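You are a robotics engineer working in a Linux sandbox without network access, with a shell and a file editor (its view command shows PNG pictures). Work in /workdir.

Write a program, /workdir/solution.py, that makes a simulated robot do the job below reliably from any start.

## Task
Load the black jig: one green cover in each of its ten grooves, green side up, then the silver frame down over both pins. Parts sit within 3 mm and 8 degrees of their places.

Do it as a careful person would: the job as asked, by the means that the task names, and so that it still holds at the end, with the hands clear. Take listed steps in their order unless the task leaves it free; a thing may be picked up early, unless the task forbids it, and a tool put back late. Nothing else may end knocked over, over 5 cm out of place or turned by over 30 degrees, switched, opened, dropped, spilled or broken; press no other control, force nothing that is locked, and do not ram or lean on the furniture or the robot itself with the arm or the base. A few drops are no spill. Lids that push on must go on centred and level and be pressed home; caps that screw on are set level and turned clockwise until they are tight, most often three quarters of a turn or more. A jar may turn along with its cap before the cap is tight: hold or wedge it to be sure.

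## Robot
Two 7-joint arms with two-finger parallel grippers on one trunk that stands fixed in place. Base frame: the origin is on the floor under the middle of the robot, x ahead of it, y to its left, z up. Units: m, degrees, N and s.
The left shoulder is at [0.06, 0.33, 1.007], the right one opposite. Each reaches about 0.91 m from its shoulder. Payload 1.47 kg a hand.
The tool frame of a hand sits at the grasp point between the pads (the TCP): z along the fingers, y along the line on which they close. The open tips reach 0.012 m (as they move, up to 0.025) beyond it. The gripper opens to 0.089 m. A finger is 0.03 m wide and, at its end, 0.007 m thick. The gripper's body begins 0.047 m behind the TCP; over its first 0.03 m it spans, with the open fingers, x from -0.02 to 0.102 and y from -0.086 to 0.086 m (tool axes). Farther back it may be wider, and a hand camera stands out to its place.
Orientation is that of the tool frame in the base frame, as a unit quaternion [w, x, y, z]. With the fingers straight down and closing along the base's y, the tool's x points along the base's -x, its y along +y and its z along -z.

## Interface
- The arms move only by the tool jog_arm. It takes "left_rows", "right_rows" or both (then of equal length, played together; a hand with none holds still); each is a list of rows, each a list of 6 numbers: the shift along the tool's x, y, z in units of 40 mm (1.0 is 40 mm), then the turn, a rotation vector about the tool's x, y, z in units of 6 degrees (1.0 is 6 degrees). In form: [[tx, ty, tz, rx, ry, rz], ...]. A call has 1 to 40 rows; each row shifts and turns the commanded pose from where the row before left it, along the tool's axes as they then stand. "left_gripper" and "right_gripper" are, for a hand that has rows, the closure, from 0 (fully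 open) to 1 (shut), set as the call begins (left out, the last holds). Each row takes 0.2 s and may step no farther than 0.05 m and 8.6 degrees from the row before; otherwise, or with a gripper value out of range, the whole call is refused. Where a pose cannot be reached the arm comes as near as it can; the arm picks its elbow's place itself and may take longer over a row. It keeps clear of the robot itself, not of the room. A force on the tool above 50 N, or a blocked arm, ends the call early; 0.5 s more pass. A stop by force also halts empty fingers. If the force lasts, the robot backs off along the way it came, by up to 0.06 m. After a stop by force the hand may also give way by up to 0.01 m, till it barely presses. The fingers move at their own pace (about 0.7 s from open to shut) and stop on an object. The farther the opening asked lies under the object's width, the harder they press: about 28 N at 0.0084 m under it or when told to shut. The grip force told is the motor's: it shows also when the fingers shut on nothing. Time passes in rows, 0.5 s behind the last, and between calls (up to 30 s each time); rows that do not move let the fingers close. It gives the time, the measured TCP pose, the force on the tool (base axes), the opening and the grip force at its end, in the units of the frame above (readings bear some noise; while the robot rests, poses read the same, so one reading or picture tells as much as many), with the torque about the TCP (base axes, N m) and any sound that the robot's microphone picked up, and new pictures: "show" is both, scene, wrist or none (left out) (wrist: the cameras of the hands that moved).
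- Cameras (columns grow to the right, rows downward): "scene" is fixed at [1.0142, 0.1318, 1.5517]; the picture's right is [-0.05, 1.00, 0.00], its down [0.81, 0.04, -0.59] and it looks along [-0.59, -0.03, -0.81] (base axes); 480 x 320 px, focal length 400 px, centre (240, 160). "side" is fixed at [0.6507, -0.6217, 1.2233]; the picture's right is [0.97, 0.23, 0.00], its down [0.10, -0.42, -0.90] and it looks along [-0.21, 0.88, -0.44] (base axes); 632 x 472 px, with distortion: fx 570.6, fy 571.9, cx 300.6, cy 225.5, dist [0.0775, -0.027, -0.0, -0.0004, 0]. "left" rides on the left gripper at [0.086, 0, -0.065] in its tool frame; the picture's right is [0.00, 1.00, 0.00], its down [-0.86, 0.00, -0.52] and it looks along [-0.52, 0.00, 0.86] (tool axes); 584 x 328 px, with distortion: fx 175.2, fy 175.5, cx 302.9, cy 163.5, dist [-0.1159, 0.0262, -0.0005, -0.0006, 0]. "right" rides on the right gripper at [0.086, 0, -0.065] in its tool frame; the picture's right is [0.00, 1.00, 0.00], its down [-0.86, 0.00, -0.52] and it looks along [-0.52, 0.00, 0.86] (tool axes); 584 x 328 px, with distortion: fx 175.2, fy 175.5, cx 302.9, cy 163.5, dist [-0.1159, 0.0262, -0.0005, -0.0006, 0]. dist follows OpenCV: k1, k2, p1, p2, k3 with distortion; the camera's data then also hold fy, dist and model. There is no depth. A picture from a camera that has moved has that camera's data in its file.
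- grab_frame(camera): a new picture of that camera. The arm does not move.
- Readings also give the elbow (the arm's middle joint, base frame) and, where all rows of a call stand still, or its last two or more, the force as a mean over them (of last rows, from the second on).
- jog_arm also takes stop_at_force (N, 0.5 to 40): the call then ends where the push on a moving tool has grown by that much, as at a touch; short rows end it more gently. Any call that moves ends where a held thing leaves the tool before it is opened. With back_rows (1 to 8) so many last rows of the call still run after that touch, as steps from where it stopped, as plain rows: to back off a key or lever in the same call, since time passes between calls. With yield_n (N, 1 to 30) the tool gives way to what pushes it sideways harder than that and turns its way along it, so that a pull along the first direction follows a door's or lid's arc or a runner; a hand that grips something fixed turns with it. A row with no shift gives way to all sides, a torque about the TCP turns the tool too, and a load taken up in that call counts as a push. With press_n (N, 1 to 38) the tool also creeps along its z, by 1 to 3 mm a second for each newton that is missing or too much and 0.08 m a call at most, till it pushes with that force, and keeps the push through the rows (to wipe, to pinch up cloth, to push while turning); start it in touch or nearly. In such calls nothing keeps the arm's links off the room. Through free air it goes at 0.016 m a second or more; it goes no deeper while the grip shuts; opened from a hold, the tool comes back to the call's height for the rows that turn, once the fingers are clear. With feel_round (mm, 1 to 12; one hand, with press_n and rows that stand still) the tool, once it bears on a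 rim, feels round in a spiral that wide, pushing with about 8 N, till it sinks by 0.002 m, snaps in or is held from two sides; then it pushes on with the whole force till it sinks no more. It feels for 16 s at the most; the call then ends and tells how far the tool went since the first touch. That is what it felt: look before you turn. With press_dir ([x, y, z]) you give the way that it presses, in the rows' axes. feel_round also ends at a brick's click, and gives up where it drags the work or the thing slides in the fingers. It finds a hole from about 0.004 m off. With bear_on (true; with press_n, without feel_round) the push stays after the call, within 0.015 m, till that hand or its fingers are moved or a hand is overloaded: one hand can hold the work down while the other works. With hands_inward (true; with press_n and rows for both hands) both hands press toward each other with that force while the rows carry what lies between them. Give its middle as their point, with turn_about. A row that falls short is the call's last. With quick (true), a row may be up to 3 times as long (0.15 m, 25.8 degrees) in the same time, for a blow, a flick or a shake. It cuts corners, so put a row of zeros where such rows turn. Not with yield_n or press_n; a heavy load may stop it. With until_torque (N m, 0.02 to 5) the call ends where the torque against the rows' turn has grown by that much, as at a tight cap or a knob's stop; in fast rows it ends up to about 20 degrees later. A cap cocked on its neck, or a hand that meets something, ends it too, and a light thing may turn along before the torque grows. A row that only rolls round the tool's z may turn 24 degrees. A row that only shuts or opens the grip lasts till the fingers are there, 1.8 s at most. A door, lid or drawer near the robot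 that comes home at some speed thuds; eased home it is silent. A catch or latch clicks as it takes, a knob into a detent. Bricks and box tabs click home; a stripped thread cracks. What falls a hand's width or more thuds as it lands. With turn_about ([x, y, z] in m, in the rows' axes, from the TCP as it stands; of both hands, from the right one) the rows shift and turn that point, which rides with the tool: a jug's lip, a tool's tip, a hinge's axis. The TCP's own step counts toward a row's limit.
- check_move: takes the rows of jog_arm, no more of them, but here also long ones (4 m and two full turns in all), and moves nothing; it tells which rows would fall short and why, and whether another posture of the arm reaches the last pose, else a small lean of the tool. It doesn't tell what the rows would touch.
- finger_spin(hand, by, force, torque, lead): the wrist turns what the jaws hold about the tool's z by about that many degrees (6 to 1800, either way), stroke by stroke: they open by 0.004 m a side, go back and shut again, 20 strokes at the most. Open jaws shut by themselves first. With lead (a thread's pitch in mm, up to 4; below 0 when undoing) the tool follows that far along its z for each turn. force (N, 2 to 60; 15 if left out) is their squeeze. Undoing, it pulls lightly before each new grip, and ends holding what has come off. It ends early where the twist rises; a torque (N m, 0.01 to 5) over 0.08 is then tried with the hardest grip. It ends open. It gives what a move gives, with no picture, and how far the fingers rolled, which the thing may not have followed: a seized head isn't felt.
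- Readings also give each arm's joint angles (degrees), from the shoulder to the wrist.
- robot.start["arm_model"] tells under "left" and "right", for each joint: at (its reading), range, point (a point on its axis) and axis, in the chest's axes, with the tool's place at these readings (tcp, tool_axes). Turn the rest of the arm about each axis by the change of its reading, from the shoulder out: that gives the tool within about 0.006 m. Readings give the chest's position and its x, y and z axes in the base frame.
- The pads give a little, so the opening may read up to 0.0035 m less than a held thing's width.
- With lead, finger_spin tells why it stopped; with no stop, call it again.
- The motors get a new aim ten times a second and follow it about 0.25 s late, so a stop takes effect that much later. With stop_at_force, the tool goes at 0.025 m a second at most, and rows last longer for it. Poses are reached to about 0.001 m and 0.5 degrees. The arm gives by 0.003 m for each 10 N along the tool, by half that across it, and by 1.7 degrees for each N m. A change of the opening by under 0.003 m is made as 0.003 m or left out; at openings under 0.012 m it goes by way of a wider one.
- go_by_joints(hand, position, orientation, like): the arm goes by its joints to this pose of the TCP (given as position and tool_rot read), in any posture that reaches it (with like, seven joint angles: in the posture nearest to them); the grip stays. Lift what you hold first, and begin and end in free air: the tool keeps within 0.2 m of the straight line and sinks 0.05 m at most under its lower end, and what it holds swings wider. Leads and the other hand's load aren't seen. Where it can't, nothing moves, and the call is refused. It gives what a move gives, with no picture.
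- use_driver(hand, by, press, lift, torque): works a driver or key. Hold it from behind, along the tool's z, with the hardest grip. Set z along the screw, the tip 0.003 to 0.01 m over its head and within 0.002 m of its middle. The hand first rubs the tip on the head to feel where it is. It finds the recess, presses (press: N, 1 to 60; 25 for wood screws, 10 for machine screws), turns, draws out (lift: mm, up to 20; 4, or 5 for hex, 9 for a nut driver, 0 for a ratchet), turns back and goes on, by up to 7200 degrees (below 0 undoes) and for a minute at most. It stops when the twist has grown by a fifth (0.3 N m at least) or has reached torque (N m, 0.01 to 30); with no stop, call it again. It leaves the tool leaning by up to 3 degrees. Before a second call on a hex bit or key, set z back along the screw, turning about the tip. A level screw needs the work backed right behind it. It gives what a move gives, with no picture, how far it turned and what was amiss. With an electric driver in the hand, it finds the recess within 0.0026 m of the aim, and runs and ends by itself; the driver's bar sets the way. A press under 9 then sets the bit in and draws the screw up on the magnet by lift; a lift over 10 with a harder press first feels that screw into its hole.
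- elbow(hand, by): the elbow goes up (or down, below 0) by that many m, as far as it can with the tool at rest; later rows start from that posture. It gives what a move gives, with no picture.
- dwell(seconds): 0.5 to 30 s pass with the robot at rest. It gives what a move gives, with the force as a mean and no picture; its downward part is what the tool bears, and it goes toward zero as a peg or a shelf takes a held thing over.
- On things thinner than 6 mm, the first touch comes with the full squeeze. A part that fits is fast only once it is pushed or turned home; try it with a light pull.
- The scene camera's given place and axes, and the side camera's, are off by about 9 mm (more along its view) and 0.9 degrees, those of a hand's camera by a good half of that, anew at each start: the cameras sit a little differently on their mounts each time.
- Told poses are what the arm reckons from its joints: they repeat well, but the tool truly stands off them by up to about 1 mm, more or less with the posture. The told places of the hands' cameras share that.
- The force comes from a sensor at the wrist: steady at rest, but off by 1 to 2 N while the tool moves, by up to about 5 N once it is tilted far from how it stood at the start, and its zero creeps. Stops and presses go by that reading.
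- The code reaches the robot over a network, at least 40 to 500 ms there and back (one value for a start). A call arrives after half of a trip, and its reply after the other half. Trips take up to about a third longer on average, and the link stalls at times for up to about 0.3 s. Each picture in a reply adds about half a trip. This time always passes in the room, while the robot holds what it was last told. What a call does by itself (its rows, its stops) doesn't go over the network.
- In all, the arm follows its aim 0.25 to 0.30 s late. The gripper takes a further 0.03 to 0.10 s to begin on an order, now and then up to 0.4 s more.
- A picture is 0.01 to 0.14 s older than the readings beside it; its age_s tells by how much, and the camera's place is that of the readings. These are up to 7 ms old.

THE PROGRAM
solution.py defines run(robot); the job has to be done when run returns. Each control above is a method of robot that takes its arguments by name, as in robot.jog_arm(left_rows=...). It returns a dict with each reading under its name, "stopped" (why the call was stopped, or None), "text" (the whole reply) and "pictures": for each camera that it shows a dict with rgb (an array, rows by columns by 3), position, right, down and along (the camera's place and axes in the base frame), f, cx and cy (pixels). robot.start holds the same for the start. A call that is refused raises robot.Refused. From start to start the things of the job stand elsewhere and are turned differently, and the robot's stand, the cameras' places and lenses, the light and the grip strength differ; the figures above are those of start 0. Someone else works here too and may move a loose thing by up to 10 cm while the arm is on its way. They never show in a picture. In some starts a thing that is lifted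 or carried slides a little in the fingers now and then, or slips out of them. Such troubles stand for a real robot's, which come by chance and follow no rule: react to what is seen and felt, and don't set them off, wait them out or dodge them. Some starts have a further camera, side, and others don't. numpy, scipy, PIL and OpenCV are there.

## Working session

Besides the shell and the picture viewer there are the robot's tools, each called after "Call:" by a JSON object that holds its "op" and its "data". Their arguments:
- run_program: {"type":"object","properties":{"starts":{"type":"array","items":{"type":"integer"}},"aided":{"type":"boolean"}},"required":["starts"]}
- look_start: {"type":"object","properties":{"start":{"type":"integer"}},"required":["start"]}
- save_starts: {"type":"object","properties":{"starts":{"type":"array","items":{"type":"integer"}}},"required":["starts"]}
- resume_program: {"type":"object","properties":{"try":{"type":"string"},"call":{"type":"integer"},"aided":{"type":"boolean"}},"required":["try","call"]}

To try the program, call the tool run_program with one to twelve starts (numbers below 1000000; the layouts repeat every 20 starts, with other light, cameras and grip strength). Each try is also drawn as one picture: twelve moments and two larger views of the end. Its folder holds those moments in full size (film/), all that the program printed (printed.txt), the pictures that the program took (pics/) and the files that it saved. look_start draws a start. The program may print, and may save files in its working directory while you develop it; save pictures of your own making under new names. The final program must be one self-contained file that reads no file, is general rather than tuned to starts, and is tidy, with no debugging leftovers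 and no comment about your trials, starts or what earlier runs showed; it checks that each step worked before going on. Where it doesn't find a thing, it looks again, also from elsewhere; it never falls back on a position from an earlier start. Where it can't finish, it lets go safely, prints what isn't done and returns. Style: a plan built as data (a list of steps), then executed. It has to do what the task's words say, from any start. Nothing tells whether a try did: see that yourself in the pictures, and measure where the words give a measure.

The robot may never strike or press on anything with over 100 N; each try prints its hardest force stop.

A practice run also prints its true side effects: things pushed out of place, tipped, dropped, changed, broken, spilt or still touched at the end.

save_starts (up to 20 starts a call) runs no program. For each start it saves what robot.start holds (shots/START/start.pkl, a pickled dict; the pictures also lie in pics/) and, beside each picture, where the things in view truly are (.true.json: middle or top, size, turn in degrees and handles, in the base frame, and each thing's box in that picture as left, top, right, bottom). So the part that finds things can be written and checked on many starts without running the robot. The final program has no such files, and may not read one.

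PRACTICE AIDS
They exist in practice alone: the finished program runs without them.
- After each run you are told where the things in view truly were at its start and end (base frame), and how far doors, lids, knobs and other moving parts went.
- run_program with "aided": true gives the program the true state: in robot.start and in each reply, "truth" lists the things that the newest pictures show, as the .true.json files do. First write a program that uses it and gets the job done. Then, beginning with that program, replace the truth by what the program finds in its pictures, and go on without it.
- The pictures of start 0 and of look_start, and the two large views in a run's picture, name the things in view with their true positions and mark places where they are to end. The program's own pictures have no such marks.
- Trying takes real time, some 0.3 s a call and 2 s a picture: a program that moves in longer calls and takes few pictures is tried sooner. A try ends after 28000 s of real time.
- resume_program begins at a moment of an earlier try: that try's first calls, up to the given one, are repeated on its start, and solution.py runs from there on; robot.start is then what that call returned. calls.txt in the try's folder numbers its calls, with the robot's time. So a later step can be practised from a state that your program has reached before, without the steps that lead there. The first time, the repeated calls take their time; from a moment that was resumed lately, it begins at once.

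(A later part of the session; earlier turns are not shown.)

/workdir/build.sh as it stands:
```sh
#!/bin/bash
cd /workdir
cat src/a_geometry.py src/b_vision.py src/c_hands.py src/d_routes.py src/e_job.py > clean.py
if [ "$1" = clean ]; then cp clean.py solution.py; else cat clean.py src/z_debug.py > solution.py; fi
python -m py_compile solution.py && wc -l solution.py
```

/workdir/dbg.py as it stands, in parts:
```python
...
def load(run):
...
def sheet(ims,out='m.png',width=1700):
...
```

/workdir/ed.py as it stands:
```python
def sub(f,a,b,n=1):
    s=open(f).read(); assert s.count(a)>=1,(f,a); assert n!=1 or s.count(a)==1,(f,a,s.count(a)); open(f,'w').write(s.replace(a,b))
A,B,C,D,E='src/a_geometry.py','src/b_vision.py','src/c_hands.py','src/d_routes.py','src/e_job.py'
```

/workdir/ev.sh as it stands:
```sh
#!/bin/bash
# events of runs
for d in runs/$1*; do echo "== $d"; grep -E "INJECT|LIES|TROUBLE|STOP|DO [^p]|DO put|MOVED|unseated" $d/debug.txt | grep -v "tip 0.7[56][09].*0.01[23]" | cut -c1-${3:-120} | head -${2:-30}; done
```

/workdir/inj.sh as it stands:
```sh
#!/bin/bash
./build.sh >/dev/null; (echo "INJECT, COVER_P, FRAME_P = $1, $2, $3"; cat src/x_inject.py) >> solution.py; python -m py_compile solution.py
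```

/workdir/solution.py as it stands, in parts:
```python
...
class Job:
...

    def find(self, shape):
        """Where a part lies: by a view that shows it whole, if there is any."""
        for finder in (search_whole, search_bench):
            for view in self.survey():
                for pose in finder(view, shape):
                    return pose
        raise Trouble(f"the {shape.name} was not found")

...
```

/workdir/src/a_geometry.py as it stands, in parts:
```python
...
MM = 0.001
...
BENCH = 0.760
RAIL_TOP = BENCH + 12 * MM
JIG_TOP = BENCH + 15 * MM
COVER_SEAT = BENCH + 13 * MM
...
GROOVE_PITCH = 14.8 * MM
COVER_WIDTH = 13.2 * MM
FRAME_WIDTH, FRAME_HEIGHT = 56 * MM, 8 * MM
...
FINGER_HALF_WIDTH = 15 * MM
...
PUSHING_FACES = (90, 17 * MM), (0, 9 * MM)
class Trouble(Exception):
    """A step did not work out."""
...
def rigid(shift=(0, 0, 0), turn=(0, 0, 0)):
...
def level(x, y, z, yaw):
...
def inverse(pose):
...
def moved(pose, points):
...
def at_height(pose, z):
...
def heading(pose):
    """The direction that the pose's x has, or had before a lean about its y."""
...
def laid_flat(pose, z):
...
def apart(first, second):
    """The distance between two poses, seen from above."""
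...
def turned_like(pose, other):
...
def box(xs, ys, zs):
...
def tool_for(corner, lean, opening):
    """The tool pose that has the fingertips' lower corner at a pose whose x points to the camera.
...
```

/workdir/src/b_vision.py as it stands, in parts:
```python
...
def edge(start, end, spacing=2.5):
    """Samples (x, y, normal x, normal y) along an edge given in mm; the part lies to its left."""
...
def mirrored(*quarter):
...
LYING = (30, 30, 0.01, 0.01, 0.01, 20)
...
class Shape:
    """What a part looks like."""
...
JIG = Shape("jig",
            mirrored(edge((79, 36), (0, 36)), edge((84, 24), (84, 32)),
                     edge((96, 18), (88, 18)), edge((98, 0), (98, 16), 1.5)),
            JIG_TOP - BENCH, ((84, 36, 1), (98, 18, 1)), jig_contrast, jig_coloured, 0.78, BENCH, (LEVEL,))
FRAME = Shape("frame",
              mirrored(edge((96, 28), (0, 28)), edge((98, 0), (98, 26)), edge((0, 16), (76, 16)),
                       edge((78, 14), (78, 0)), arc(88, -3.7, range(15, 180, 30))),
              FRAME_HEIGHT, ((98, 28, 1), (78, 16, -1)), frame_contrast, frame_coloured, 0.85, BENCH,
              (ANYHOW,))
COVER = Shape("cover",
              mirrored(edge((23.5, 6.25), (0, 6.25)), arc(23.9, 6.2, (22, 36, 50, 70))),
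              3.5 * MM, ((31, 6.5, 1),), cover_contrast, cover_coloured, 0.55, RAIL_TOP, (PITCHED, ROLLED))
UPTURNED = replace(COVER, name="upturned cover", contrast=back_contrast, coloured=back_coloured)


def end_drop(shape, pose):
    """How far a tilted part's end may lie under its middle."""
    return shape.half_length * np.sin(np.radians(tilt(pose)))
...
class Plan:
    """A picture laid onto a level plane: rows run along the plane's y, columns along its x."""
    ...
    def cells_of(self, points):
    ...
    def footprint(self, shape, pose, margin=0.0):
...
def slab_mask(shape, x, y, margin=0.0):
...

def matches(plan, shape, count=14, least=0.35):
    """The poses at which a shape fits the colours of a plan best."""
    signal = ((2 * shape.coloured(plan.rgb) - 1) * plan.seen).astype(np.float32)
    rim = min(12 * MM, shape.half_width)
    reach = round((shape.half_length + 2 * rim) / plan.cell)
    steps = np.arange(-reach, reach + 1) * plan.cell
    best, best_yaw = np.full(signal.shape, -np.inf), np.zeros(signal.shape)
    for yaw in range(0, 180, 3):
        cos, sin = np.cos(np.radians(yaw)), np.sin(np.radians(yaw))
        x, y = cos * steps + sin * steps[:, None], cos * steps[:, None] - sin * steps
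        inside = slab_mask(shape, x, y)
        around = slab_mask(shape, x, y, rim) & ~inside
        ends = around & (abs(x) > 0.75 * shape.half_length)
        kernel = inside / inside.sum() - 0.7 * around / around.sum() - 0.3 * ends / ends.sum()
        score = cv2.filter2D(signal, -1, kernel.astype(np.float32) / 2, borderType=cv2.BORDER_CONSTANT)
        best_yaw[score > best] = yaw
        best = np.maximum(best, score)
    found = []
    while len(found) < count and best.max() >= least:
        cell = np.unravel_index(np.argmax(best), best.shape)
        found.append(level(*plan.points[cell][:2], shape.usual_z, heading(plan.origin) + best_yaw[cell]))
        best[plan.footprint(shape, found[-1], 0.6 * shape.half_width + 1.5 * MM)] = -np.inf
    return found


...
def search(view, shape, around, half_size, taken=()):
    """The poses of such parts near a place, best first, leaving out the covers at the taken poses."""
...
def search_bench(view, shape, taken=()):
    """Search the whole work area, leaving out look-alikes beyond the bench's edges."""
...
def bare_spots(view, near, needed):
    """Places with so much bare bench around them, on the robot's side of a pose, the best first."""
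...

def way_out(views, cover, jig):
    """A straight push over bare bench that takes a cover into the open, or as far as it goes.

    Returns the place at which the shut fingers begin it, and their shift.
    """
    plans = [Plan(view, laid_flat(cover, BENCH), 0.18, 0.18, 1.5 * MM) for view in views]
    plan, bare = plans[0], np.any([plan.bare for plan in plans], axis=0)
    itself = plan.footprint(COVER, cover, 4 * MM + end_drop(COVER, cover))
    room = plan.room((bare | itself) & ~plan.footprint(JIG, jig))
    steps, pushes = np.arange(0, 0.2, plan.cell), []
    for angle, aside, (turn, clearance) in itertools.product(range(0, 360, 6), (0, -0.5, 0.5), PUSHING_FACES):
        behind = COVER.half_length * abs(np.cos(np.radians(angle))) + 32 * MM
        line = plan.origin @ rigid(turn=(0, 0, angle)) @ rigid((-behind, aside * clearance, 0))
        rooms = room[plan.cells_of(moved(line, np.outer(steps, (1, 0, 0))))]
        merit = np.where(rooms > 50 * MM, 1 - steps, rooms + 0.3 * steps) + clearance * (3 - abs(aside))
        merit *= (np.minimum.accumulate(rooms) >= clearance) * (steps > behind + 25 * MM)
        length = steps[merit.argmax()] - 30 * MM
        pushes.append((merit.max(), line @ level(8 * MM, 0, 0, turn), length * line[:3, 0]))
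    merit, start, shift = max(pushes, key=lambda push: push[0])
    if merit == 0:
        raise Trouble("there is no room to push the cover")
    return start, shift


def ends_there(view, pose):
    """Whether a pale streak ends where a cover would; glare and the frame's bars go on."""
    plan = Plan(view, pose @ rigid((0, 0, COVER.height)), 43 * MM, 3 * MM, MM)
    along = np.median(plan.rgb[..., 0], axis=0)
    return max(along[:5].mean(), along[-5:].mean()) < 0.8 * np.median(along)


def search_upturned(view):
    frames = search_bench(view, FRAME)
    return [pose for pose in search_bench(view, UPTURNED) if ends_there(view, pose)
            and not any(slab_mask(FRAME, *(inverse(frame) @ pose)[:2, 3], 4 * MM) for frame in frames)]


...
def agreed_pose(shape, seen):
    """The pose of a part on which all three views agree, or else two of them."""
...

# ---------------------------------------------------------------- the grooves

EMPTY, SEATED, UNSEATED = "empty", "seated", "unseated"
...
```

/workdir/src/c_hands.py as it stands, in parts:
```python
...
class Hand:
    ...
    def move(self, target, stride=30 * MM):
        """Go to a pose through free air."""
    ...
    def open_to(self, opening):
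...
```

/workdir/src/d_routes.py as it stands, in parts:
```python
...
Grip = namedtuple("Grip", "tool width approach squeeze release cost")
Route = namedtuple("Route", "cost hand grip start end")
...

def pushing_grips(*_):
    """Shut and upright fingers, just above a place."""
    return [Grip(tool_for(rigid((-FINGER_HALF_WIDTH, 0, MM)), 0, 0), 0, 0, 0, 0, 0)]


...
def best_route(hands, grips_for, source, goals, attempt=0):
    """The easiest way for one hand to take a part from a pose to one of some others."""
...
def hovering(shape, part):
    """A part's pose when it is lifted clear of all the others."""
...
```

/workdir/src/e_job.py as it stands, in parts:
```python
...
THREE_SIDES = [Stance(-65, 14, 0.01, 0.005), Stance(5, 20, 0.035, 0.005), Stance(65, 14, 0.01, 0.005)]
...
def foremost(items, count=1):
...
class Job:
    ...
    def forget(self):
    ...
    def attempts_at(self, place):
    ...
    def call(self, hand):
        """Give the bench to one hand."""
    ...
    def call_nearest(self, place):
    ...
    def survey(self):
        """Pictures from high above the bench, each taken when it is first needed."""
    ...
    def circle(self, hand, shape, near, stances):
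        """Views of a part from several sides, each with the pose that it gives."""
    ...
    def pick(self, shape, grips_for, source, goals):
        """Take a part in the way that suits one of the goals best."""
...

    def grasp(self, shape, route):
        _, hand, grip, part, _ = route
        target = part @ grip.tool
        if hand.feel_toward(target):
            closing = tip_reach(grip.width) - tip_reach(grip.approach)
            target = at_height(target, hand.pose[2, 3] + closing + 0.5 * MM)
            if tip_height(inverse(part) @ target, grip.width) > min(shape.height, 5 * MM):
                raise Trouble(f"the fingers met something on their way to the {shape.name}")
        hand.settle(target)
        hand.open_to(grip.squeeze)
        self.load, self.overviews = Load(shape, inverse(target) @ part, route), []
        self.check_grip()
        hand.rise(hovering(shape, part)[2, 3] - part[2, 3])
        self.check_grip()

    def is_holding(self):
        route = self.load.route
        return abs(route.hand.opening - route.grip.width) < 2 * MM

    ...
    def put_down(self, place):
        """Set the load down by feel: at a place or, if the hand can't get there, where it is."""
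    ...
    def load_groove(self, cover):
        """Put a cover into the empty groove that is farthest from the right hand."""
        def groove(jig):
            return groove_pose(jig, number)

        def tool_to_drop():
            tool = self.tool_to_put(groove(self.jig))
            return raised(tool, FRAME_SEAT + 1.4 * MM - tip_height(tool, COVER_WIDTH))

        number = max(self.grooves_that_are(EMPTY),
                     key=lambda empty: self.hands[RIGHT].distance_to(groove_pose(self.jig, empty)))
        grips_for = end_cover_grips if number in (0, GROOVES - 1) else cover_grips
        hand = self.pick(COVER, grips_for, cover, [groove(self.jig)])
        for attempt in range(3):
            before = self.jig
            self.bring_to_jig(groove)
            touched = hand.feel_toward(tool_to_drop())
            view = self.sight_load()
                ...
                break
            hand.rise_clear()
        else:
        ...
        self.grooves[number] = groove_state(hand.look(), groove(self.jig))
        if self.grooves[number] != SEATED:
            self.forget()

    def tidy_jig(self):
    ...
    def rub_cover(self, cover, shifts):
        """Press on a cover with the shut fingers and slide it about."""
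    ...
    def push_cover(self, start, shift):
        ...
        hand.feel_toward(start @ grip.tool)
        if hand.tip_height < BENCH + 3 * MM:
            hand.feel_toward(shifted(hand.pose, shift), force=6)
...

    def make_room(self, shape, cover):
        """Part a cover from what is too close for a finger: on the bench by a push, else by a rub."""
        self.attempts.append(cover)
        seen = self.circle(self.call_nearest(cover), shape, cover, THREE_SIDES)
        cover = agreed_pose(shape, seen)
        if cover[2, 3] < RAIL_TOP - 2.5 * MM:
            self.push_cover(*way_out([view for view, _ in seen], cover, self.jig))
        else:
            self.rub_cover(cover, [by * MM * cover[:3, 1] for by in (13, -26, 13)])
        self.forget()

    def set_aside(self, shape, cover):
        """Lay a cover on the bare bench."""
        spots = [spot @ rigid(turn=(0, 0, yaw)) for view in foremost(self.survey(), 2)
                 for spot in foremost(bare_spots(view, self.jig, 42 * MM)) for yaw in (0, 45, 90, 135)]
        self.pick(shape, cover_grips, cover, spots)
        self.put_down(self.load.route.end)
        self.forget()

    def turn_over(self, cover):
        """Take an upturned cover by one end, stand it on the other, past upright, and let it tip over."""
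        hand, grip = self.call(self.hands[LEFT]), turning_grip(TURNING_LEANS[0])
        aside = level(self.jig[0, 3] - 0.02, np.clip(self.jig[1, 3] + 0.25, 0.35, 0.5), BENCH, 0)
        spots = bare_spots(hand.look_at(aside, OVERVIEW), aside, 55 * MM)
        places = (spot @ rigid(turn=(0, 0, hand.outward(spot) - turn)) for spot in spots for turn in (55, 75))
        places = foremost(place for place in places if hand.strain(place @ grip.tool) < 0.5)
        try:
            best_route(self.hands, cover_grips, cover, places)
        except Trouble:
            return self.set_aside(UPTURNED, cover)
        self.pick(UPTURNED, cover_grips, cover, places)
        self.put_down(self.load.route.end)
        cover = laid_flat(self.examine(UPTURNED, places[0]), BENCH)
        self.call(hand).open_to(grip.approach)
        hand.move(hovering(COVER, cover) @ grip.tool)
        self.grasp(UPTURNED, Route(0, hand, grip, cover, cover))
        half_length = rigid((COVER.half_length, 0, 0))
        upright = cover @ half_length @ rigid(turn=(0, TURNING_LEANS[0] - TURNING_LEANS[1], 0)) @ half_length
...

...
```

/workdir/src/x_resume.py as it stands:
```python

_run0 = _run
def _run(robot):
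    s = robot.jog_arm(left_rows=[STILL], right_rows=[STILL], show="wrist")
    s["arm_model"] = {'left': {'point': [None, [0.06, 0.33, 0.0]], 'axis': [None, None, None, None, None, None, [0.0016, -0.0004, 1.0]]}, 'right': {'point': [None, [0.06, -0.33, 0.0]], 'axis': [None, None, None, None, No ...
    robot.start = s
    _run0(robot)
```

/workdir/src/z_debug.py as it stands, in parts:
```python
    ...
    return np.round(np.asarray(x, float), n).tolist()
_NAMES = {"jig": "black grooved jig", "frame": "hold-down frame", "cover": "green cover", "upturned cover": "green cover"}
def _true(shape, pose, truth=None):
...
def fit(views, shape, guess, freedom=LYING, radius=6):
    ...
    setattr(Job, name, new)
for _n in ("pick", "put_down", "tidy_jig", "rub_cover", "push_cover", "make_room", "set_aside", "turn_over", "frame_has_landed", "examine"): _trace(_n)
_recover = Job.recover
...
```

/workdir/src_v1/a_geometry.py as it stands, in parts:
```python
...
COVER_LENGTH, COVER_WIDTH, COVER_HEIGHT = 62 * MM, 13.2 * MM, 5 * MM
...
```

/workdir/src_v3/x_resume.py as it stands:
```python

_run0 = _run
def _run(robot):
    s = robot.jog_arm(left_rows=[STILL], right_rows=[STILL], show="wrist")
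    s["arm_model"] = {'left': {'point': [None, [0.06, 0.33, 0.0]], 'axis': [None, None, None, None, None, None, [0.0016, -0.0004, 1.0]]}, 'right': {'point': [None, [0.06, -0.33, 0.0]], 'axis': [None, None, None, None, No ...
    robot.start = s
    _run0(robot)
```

View /workdir/m.png

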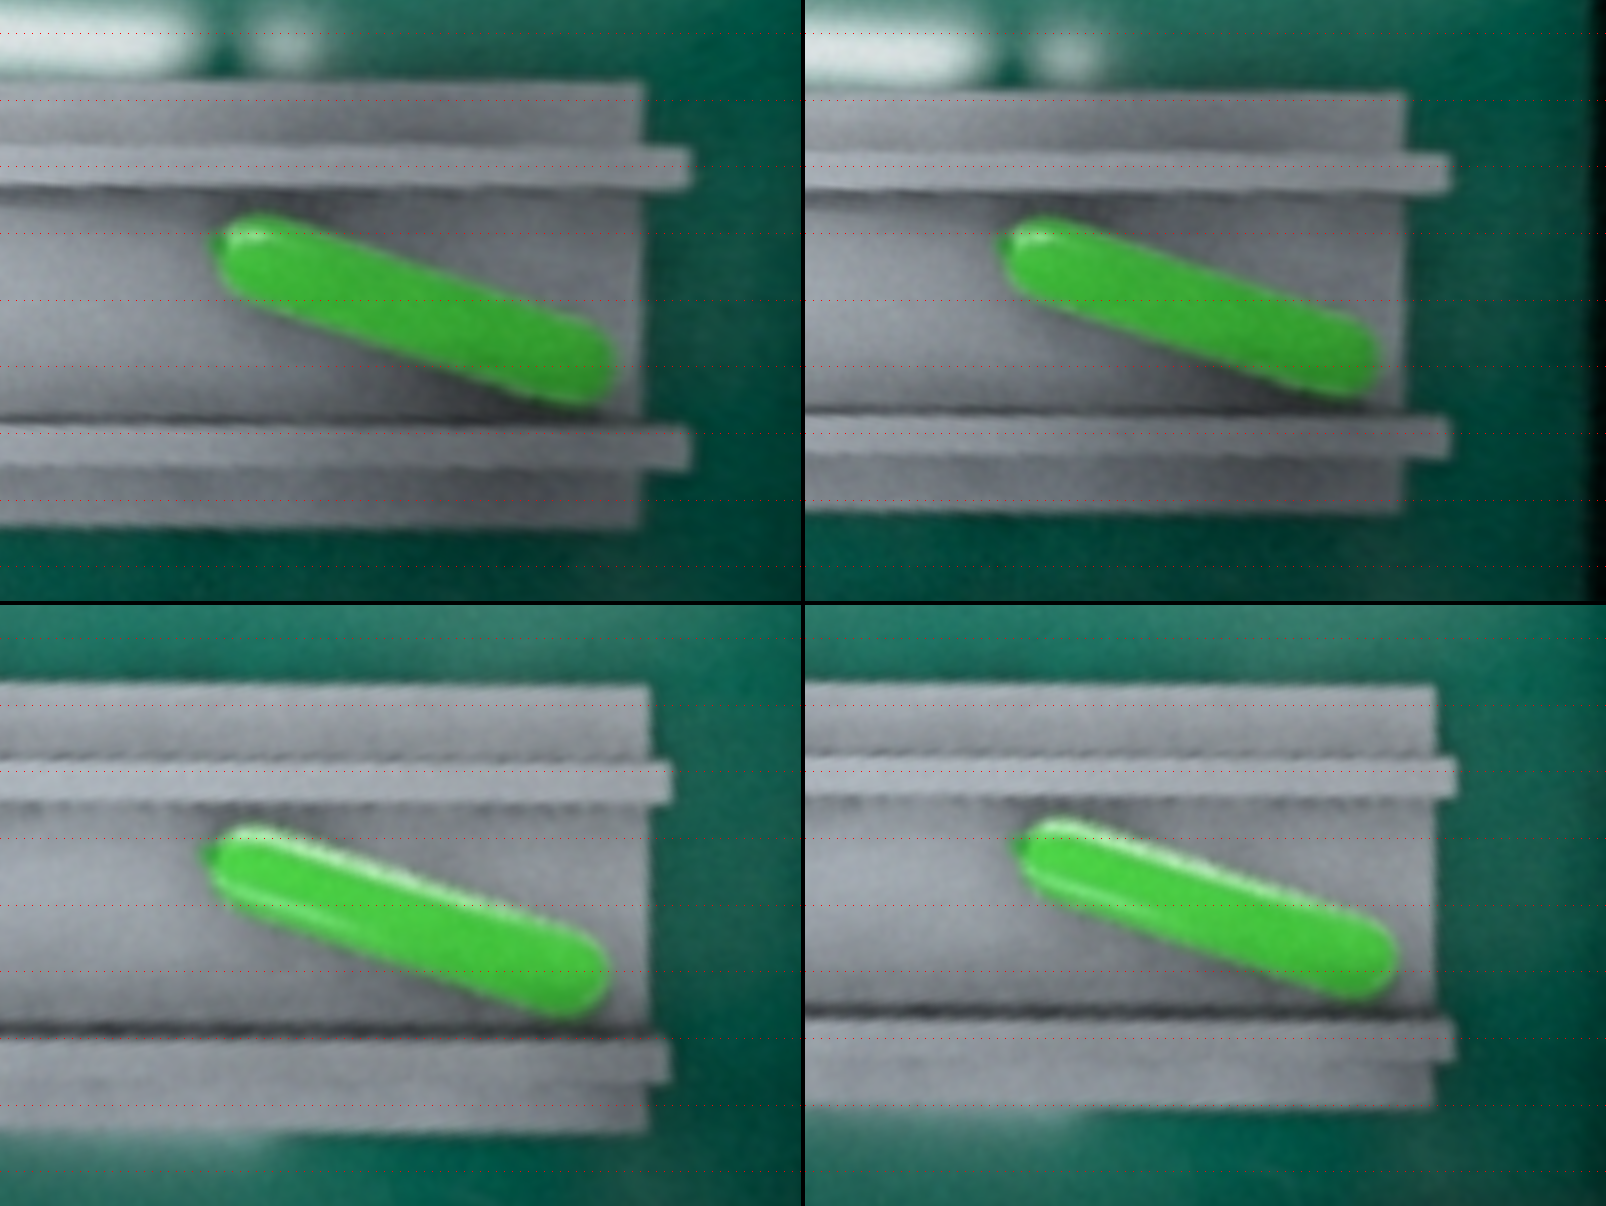

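```bash
cd /workdir && cp -r src src_v4 && python - <<'E'
from ed import *
sub(A,"RAIL_TOP = BENCH + 12 * MM\n","PLATE_TOP = BENCH + 3.5 * MM  # the covers' rest is a plate with two rails\nRAIL_TOP = BENCH + 12 * MM\n")
sub(A,"COVER_WIDTH = 13.2 * MM","COVER_LENGTH, COVER_WIDTH = 62 * MM, 13.2 * MM")
sub(B,'''UPTURNED = replace(COVER, name="upturned cover", contrast=back_contrast, coloured=back_coloured)
''','''UPTURNED = replace(COVER, name="upturned cover", contrast=back_contrast, coloured=back_coloured)
REST = Shape("rest", mirrored(edge((196, 34), (0, 34), 5), edge((198, 0), (198, 14), 1.5)),
             PLATE_TOP - BENCH, ((198, 34, 1),), frame_contrast, frame_coloured, 0.6, BENCH, (LYING,))
RAILS = replace(REST, name="rails", slabs=((198, 23, 1), (198, 17, -1)))
''')
s=open(B).read()
a=s.index("def way_out("); b=s.index("def ends_there(")
s=s[:a]+s[b:]
s=s.replace('''# ---------------------------------------------------------------- the grooves
''','''# ---------------------------------------------------------------- the room around a cover

class Floor:
    """The bench or the rest's plate that a fallen cover lies on, and what stands higher than that."""

    def __init__(self, views, cover, jig, rests):
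        plans = [Plan(view, laid_flat(cover, BENCH), 0.18, 0.18, 0.75 * MM) for view in views]
        self.plan, self.origin = plans[0], plans[0].origin
        walls = [(JIG, jig)]
        for rest in rests:
            if lies_on(cover, REST, rest, 3 * MM):
                self.origin = at_height(self.origin, PLATE_TOP)
                walls.append((RAILS, rest))
            else:
                walls.append((REST, rest))
        free = np.any([plan.bare for plan in plans], axis=0)
        free |= self.plan.footprint(COVER, cover, 4 * MM + end_drop(COVER, cover))
        for shape, pose in walls:
            free |= self.plan.footprint(shape, pose, 18 * MM)  # a wall hides and shades the floor by it
        for shape, pose in walls:
            free &= ~self.plan.footprint(shape, pose)
        self.room = self.plan.room(free)

    def room_at(self, pose, points):
        return self.room[self.plan.cells_of(moved(pose, points))]

    def place_for_fingers(self):
        """Where upright fingers have most room to take the cover by its two ends, or None."""
        tips = box(np.linspace(-15, 15, 7), (-44, -38, -32, 32, 38, 44), (0,)) * MM
        places = []
        for turn, aside in itertools.product(range(-30, 31), np.arange(-12, 12.1, 0.5) * MM):
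            place = self.origin @ rigid(turn=(0, 0, 90 + turn)) @ rigid((aside, 0, 0))
            off_middle = abs(aside) + (COVER_LENGTH - COVER_WIDTH) / 2 * abs(np.sin(np.radians(turn)))
            room = self.room_at(place, tips).min()
            if room > 1.3 * MM and off_middle < 12.5 * MM:
                places.append((min(room, 5 * MM) - off_middle / 20, place))
        return max(places, key=lambda pair: pair[0])[1] if places else None

    def way_out(self):
        """A straight push that takes the cover into the open, or as far as it goes.

        Returns the place at which the shut fingers begin it, and their shift.
        """
        steps, pushes = np.arange(0, 0.2, MM), []
        for angle, aside, face in itertools.product(range(0, 360, 6), (0, -0.5, 0.5), PUSHING_FACES):
            turn, needed = face
            behind = COVER.half_length * abs(np.cos(np.radians(angle))) + 32 * MM
            line = self.origin @ rigid(turn=(0, 0, angle)) @ rigid((-behind, aside * needed, 0))
            rooms = self.room_at(line, np.outer(steps, (1, 0, 0)))
            merit = np.where(rooms > 50 * MM, 1 - steps, rooms + 0.3 * steps) + needed * (3 - abs(aside))
            merit *= (np.minimum.accumulate(rooms) >= needed) * (steps > behind + 25 * MM)
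            length = steps[merit.argmax()] - 30 * MM
            pushes.append((merit.max(), line @ level(8 * MM, 0, 0, turn), length * line[:3, 0]))
        merit, start, shift = max(pushes, key=lambda push: push[0])
        if merit == 0:
            raise Trouble("there is no room to push the cover")
        return start, shift


# ---------------------------------------------------------------- the grooves
''')
s=s.replace('''def matches(plan,''','''def lies_on(part, shape, pose, margin):
    return slab_mask(shape, *(inverse(pose) @ part)[:2, 3], margin)


def matches(plan,''')
open(B,'w').write(s)
sub(B,"not any(slab_mask(FRAME, *(inverse(frame) @ pose)[:2, 3], 4 * MM) for frame in frames)]","not any(lies_on(pose, FRAME, frame, 4 * MM) for frame in frames)]")
sub(D,'''def pushing_grips(*_):''','''def lengthwise_grips(*_):
    """Upright fingers on a cover's two ends, about a place whose x lies across the cover."""
    tool = tool_for(rigid((-FINGER_HALF_WIDTH, 0, 0.5 * MM)), 0, COVER_LENGTH)
    return [Grip(tool, COVER_LENGTH, COVER_LENGTH + 10 * MM, COVER_LENGTH - 7 * MM, COVER_LENGTH + 6 * MM, 0)]


def pushing_grips(*_):''')
sub(E,"route.grip.width) < 2 * MM","route.grip.width) < 1.5 * MM + route.grip.width / 20")
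s=open(E).read()
a=s.index("    def make_room("); b=s.index("    def turn_over(")
s=s[:a]+'''    def make_room(self, shape, cover):
        """Part a cover from what is too close beside it for a finger.

        One that lies on the jig or the rails is rubbed. Any other is taken by its ends, or pushed.
        """
        self.attempts.append(cover)
        rests = foremost(rest for view in self.survey() for rest in search_bench(view, REST))
        spots, hand = self.spare_spots(), self.call_nearest(cover)
        seen = self.circle(hand, shape, cover, THREE_SIDES)
        cover, views = agreed_pose(shape, seen), [view for view, _ in seen]
        if cover[2, 3] > RAIL_TOP - 2.5 * MM:
            self.rub_cover(cover, [by * MM * cover[:3, 1] for by in (13, -26, 13)])
        else:
            floor = Floor(views, cover, fit(views, JIG, self.jig).pose,
                          [fit(views, REST, rest).pose for rest in rests])
            place = floor.place_for_fingers()
            if place is not None and self.attempts_at(cover) % 12 < 8:
                self.take(shape, best_route([hand], lengthwise_grips, place, spots))
                self.put_down(self.load.route.end)
            else:
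                self.push_cover(*floor.way_out())
        self.forget()

    def spare_spots(self):
        return [spot @ rigid(turn=(0, 0, yaw)) for view in foremost(self.survey(), 2)
                for spot in foremost(bare_spots(view, self.jig, 42 * MM)) for yaw in (0, 45, 90, 135)]

    def set_aside(self, shape, cover):
        """Lay a cover on the bare bench."""
        self.pick(shape, cover_grips, cover, self.spare_spots())
        self.put_down(self.load.route.end)
        self.forget()

'''+s[b:]
open(E,'w').write(s)
sub(E,'''        self.call(hand).open_to(grip.approach)
        hand.move(hovering(COVER, cover) @ grip.tool)
        self.grasp(UPTURNED, Route(0, hand, grip, cover, cover))
''','''        self.take(UPTURNED, Route(0, hand, grip, cover, cover))
''')
sub(E,'''    def grasp(self, shape, route):''','''    def take(self, shape, route):
        """Take a part that has just been examined."""
        self.call(route.hand).open_to(route.grip.approach)
        route.hand.move(hovering(shape, route.start) @ route.grip.tool)
        self.grasp(shape, route)

    def grasp(self, shape, route):''')
sub(E,"if hand.tip_height < BENCH + 3 * MM:","if hand.tip_height < start[2, 3] + 3 * MM:")
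sub(E,'''        if self.grooves[number] != SEATED:
            self.forget()
''','''        if self.grooves[number] == SEATED:
            self.attempts.pop()
        else:
            self.forget()
''')
sub('src/z_debug.py','"upturned cover": "green cover"}','"upturned cover": "green cover", "rest": "ribbed cover rest"}')
sub('src/z_debug.py','("pick", "put_down",','("pick", "take", "put_down",')
E
./build.sh; cat > t22.py <<'E'
from dbg import *
import time
def show(run,ids,shape,near,jig,ov):
    V=load(run); t=time.process_time()
    ov=[i for i in range(ids[0]) if V[i].tool[2,3]>0.93][-1]
    rests=search_bench(V[ov],REST)[:1]; print(run,'rests',[(r[:3,3].round(4),round(heading(r),1)) for r in rests],time.process_time()-t)
    views=[V[i] for i in ids]; seen=[(v,turned_like(min(ps,key=lambda p:apart(p,near)),near)) for v in views if (ps:=search(v,shape,near,(0.062,0.0375)))]
    cover=agreed_pose(shape,seen); R=[fit(views,REST,r) for r in rests]; print([(r.pose[:3,3].round(4),round(heading(r.pose),1),r.support) for r in R])
    F=Floor(views,cover,fit(views,JIG,jig).pose,[r.pose for r in R]); p=F.place_for_fingers()
    im=np.clip(F.plan.rgb,0,255).astype(np.uint8); im[F.room==0]=im[F.room==0]//2+np.array([100,0,0],np.uint8)
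    if p is not None:
        tips=box(np.linspace(-15,15,31),(-44,-36,36,44),(0,))*MM; im[F.plan.cells_of(moved(p,tips))]=(255,255,0); print(p[:3,3].round(4),heading(p),F.room_at(p,tips).min())
    try:
        s,d=F.way_out(); im[F.plan.cells_of(s[:3,3]+np.outer(np.linspace(0,1,99),d))]=(0,0,255)
    except Trouble as e: print(e)
    print(time.process_time()-t)
    return Image.fromarray(im[90:-90,90:-90]).resize((560,560))
ims=[show('029_start61',(169,170,171),COVER,level(0.588,0.119,0.764,-75),level(0.62,0.224,BENCH,177),0),
     show('025_start39',(19,20,21),UPTURNED,level(0.619,0.374,0.76,41),level(0.6516,0.2757,BENCH,84.6),0)]
import re
L=open('runs/024_start36/debug.txt').read(); m=re.search(r'DO make_room cover \[(.*?), (.*?),.*\n.*?look (\d+)',L); j=re.findall(r'follow_jig jig v \d+ \[(.*?), (.*?), .*?\] (\S+)',L)[0]; k=int(m[3])
ims.append(show('024_start36',(k,k+1,k+2),COVER,level(float(m[1]),float(m[2]),0.76,90),level(float(j[0]),float(j[1]),BENCH,float(j[2])),0))
sheet(ims)
E
python t22.py
```

```text
1612 solution.py
029_start61 rests [(array([ 0.5817, -0.0109,  0.76  ]), np.float64(86.5))] 2.6235737290000003
[(array([0.5829, 0.0165, 0.76  ]), np.float64(86.3), np.float64(0.2777777777777778))]
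[0.5891 0.1196 0.7635] -3.2964992348728477 0.0014325
3.6085048960000004
025_start39 rests [(array([0.505 , 0.1521, 0.76  ]), np.float64(88.9))] 2.2511085059999996
[(array([0.5051, 0.1529, 0.76  ]), np.float64(89.0), np.float64(0.8688524590163934))]
[0.6194 0.374  0.76  ] 131.51329254673507 0.01303995
3.2162818669999993
024_start36 rests [(array([ 0.4742, -0.056 ,  0.76  ]), np.float64(85.9))] 1.8573318940000014
[(array([ 0.4737, -0.0564,  0.76  ]), np.float64(85.9), np.float64(0.7636986301369864))]
2.6640846080000014
```

View /workdir/m.png

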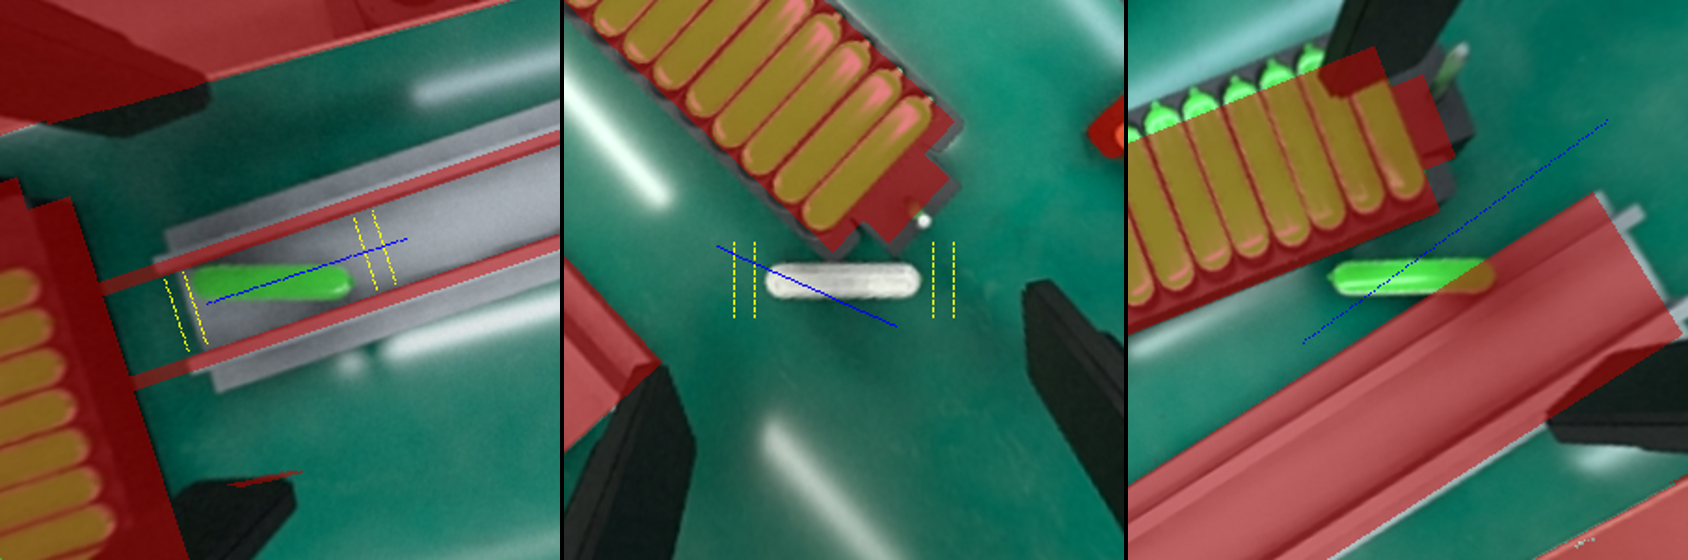

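```bash
cd /workdir && python - <<'E'
from ed import *
sub(E,'''    def find(self, shape):
        """Where a part lies: by a view that shows it whole, if there is any."""
        for finder in (search_whole, search_bench):
            for view in self.survey():
                for pose in finder(view, shape):
                    return pose
        raise Trouble(f"the {shape.name} was not found")''','''    def sightings(self, shape):
        """Where a part seems to lie; first by the views that show it whole."""
        for finder in (search_whole, search_bench):
            for view in self.survey():
                yield from finder(view, shape)

    def find(self, shape):
        for pose in self.sightings(shape):
            return pose
        raise Trouble(f"the {shape.name} was not found")''')
sub(E,'''        rests = foremost(rest for view in self.survey() for rest in search_bench(view, REST))
        spots, hand = self.spare_spots(), self.call_nearest(cover)
''','''        rests, spots = foremost(self.sightings(REST)), self.spare_spots()
        hand = self.call_nearest(cover)
''')
E
./build.sh; cat src/x_resume.py >> solution.py; sed -n '305,312p' runs/029_start61/calls.txt; grep -E "c30[0-9]\]|c31[0-4]\]" runs/029_start61/debug.txt | cut -c1-100
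```

```text
1615 solution.py
305 622.2 s jog_arm
306 624.1 s jog_arm
307 625.6 s jog_arm
308 629.3 s jog_arm
309 630.2 s jog_arm
310 632.0 s jog_arm
311 634.5 s jog_arm
312 635.4 s jog_arm
[617s c300] look 66 left sight [0.595, -0.102, 0.829] yaw -1 lean 12 w 0.0235 F 0.1 [44.0, 45.0, -4.
[617s c300]    fit sight cover v 66 [0.5758, -0.1014, 0.772] -1.0 tilt 0.0 moved [0.29, -0.01, 0.0, 
[630s c307] look 67 left sight_load [0.564, 0.139, 0.83] yaw -93 lean 12 w 0.0133 F 16.6 [-7.0, 24.0
[630s c307]    fit sight_load cover v 67 [0.5655, 0.1581, 0.8038] -93.6 tilt 0.1 moved [-0.05, 0.4, 
[630s c307]    fit follow_jig jig v 67 [0.6203, 0.2239, 0.76] 176.5 tilt 0.0 moved [0.28, 0.4, 0.0, 
[635s c310] look 68 left sight_load [0.568, 0.208, 0.808] yaw -93 lean 12 w 0.0133 F 16.8 [-14.0, 24
[635s c310]    fit sight_load cover v 68 [0.5689, 0.2275, 0.7814] -92.9 tilt 0.3 moved [-0.15, -0.0,
[635s c310]    fit jig_stays jig v 68 [0.6203, 0.2239, 0.76] 176.6 tilt 0.0 moved [0.01, -0.03, -0.0
[641s c314] look 69 left load_groove [0.567, 0.207, 0.833] yaw -93 lean 12 w 0.0171 F 0.0 [-14.0, 21
[641s c314]    groove [0.569, 0.227] seated 
[641s c314] DO make_room cover [0.591, 0.117, 0.772]
```

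Call:
{"op": "resume_program", "data": {"try": "029_start61", "call": 314}}

```text
start 61: the program ran to its end; ended at 1042 s after 178 calls; force stops 0; side effects: none; picture: runs/030_start61/film.png
truly, at the start (base frame, m): black grooved jig middle [0.62, 0.224, 0.777], turned 177.0 degrees; green cover middle [0.59, 0.139, 0.774], turned -3.0 degrees; green cover middle [0.586, 0.099, 0.774], turned -1.0 degrees; green cover middle [0.584, 0.059, 0.774], turned -1.0 degrees; green cover middle [0.582, 0.018, 0.774], turned -3.0 degrees; green cover middle [0.579, -0.022, 0.774], turned -6.0 degrees; green cover middle [0.578, -0.062, 0.774], turned -3.0 degrees; green cover middle [0.575, -0.102, 0.774], turned -1.0 degrees; green cover middle [0.573, -0.141, 0.774], turned -4.0 degrees; green cover middle [0.571, -0.181, 0.774], turned -5.0 degrees; green cover middle [0.569, -0.222, 0.774], turned -6.0 degrees; hold-down frame middle [0.722, -0.165, 0.764], turned -63.0 degrees; ribbed cover rest middle [0.579, -0.041, 0.766], turned -94.0 degrees
truly, at the end (base frame, m): black grooved jig middle [0.62, 0.224, 0.777], turned 177.0 degrees; green cover middle [0.687, 0.219, 0.776], turned -93.0 degrees; green cover middle [0.672, 0.221, 0.776], turned -93.0 degrees; green cover middle [0.657, 0.222, 0.776], turned -94.0 degrees; green cover middle [0.642, 0.224, 0.776], turned -93.0 degrees; green cover middle [0.553, 0.227, 0.776], turned -93.0 degrees; green cover middle [0.628, 0.224, 0.776], turned -93.0 degrees; green cover middle [0.568, 0.226, 0.776], turned -93.0 degrees; green cover middle [0.583, 0.225, 0.776], turned -93.0 degrees; green cover middle [0.613, 0.225, 0.776], turned -93.0 degrees; green cover middle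 [0.598, 0.225, 0.776], turned -93.0 degrees; hold-down frame middle [0.62, 0.224, 0.782], turned -3.0 degrees
truly, parts that move: roller wheel turns from 0 (shut) to 360 (open) degrees: 0.4 at the start, 0.4 to 0.4 on the way, 0.4 at the end; press ram slides from 0 (shut) to 28 (open) mm: 0 at the start, 0 to 0 on the way, 0 at the end; press lever turns from 0 (shut) to 80 (open) degrees: -0 at the start, -0 to -0 on the way, -0 at the end
seat cover 10: the fingers met something on their way to the cover
seat cover 10: the fingers met something on their way to the cover
Done: ten covers are seated and the frame is down over both pins.
```

```bash
cd /workdir && sed -n '/DO make_room/,/DO pick frame/p' runs/030_start61/debug.txt | cut -c1-150 | head -24; grep -B3 -A1 "did not get where" runs/029_start61/debug.txt | cut -c1-200; grep -B4 "not felt" runs/029_start70/debug.txt | cut -c1-160; ./ev.sh 029_start63 14 130
```

```text
[862s c95] DO make_room cover [0.587, 0.125, 0.772]
[871s c97] look 31 left look_at [0.587, 0.124, 0.828] yaw -86 lean 14 w 0.0887 F 0.1 [-30.0, 38.0, 53.0, 109.0, -25.0, 43.0, -53.0] elbow [0.26, 0.4, 
[875s c99] look 32 left look_at [0.562, 0.132, 0.83] yaw -17 lean 20 w 0.0887 F 0.0 [-5.0, 17.0, 25.0, 130.0, -28.0, 16.0, 26.0] elbow [0.19, 0.32, 1.
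[879s c101] look 33 left look_at [0.587, 0.126, 0.827] yaw 44 lean 14 w 0.0887 F 0.0 [16.0, 25.0, 10.0, 110.0, -26.0, 43.0, 87.0] elbow [0.22, 0.27, 1
[879s c101] TRI cover 3 [0.0, 0.0, 0.0] [0.0, 0.0, -0.0] misfit 0.4 [0.5888, 0.1198, 0.7646] 105.2 tilt 1.4 
[879s c101]    fit make_room jig v 31 [0.6198, 0.2236, 0.76] 176.9 tilt 0.0 moved [0.6, 0.29, -0.0, 0.0, -0.0, -0.01] s0.57 v1.00 
[879s c101]    fit make_room rest v 31 [0.5798, -0.0415, 0.76] 86.6 tilt 0.0 moved [0.48, 0.26, -0.0, -0.0, 0.0, 0.04] s0.74 v0.50 
[879s c101] DO take cover 
[896s c110] DO put_down [0.619, 0.337, 0.76]
[904s c112] STOP left [0.6192, 0.3375, 0.7817] tip 0.7603 [-0.1, 0.2, 0.4] 0.06 stopped in row 23 (left hand): the force on the tool changed by as muc
[912s c117] look 34 left look_at [0.459, 0.28, 0.95] yaw 0 lean 24 w 0.0887 F 0.1 [-14.0, -29.0, 24.0, 154.0, 16.0, 30.0, -3.0] elbow [-0.03, 0.28, 1.
[919s c119] look 35 left look_at [0.623, 0.28, 0.824] yaw -93 lean 18 w 0.0887 F 0.0 [-7.0, 29.0, 7.0, 103.0, 18.0, 51.0, -106.0] elbow [0.25, 0.35, 1
[919s c119]    fit follow_jig jig v 35 [0.6202, 0.2242, 0.76] 177.0 tilt 0.0 moved [-0.2, 0.83, -0.0, 0.0, 0.0, -0.02] s0.70 v1.00 
[919s c119] DO pick cover  [0.612, 0.335, 0.772] 
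[926s c122] look 36 left sight [0.618, 0.317, 0.832] yaw -72 lean 12 w 0.0235 F 0.1 [-3.0, 24.0, 1.0, 110.0, 16.0, 44.0, -86.0] elbow [0.23, 0.34, 1.2
[926s c122]    fit sight cover v 36 [0.6179, 0.3377, 0.76] -71.7 tilt 0.0 moved [-1.15, 0.12, -0.0, -0.0, -0.0, 0.11] s0.75 v1.00 
[929s c125] look 37 left sight [0.624, 0.319, 0.831] yaw -71 lean 12 w 0.0235 F 0.0 [-3.0, 25.0, 1.0, 108.0, 16.0, 44.0, -85.0] elbow [0.23, 0.34, 1.2
[929s c125]    fit sight cover v 37 [0.618, 0.3375, 0.76] -71.0 tilt 0.0 moved [-1.53, 0.01, -0.0, 0.0, -0.0, 0.06] s0.90 v1.00 
[941s c131] look 38 left sight_load [0.548, 0.139, 0.831] yaw -93 lean 12 w 0.0133 F 17.6 [7.0, 19.0, 11.0, 118.0, 12.0, 41.0, -85.0] elbow [0.2, 0.3,
[941s c131]    fit sight_load cover v 38 [0.5496, 0.1587, 0.8032] -94.4 tilt 0.1 moved [-0.43, 0.14, 0.13, 0.0, 0.12, -1.43] s0.69 v0.88 
[941s c131]    fit follow_jig jig v 38 [0.6195, 0.224, 0.76] 176.7 tilt 0.0 moved [0.68, 0.24, 0.0, -0.0, -0.0, -0.28] s0.71 v0.44 
[946s c134] look 39 left sight_load [0.553, 0.208, 0.808] yaw -92 lean 12 w 0.0133 F 17.5 [1.0, 20.0, 10.0, 121.0, 14.0, 38.0, -93.0] elbow [0.21, 0.3
[946s c134]    fit sight_load cover v 39 [0.5536, 0.2275, 0.7793] -93.6 tilt 0.2 moved [-0.1, -0.14, -0.25, 0.0, -0.09, -0.22] s0.67 v0.82 
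[946s c134]    fit jig_stays jig v 39 [0.6183, 0.2241, 0.76] 176.8 tilt 0.0 moved [1.26, -0.12, 0.0, 0.0, -0.0, 0.18] s0.54 v0.65 
[419s c197] look 47 left look_at [0.624, 0.278, 0.825] yaw -93 lean 18 w 0.0887 F 0.2 [130.0, -49.0, -119.0, 102.0, -29.0, 54.0, -75.0] elbow [0.25, 0.48, 1.18]
[419s c197]    fit follow_jig jig v 47 [0.6203, 0.2246, 0.76] 176.7 tilt 0.0 moved [0.01, -1.44, 0.0, -0.0, 0.0, -0.08] s0.75 v1.00 
[419s c197] DO pick cover  [0.576, -0.101, 0.772] 
[428s c201] TROUBLE the left hand did not get where it was sent
[428s c201] RECOVER
[61s c24] TRI frame 6 [1.52, -3.32, 6.72] [-0.33, 0.51, -0.15] misfit 0.25 [0.6745, -0.118, 0.76] 118.0 tilt 0.0 
[72s c27] look 8 left look_at [0.538, 0.14, 0.95] yaw -0 lean 24 w 0.0887 F 0.1 [24.0, -3.0, 0.0, 131.0, -18.0, 31.0, 38.0] elbow [0.09, 0.32, 1.3]
[85s c30] STOP left [0.6009, 0.2737, 0.8003] tip 0.7723 [-0.5, -0.1, 0.6] 0.0136 stopped in row 13 (left hand): the force on the tool changed by as much as was 
[91s c34] look 9 left look_at [0.55, 0.274, 0.825] yaw -0 lean 18 w 0.0887 F 0.0 [16.0, 10.0, -9.0, 139.0, -2.0, 14.0, 10.0] elbow [0.16, 0.31, 1.29]
[91s c34] TROUBLE the bench was not felt where it was seen
== runs/029_start63
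[182s c86] STOP left [0.6838, 0.2808, 0.829] tip 0.8012 [-0.3, 0.3, 0.4] 0.0084 stopped in row 3 (left hand): the held thing left 
[182s c86] TROUBLE the left hand was stopped (stopped in row 3 (left hand): the held thing left the tool; the commanded pose is no
[220s c101] DO examine cover [0.68, 0.289, 0.772]
[407s c231]    groove [0.75, 0.208] unseated 
[428s c239]    groove [0.75, 0.208] unseated 
[428s c239] DO tidy_jig
[430s c241]    groove [0.75, 0.208] unseated 
[430s c241] DO rub_cover [0.75, 0.206, 0.773] 
[501s c278]    groove [0.75, 0.193] unseated 
[530s c290]    groove [0.75, 0.193] unseated 
[530s c290] DO tidy_jig
[533s c292]    groove [0.75, 0.193] unseated 
[533s c292] DO rub_cover [0.75, 0.191, 0.773] 
[545s c296] STOP left [0.7538, 0.1909, 0.8053] tip 0.778 [-0.3, 0.5, 0.7] 0.0 stopped in row 14 (left hand): the force on the tool
```

```bash
cd /workdir && ./inj.sh 5 0.3 0.25
```

```text
(no output)
```

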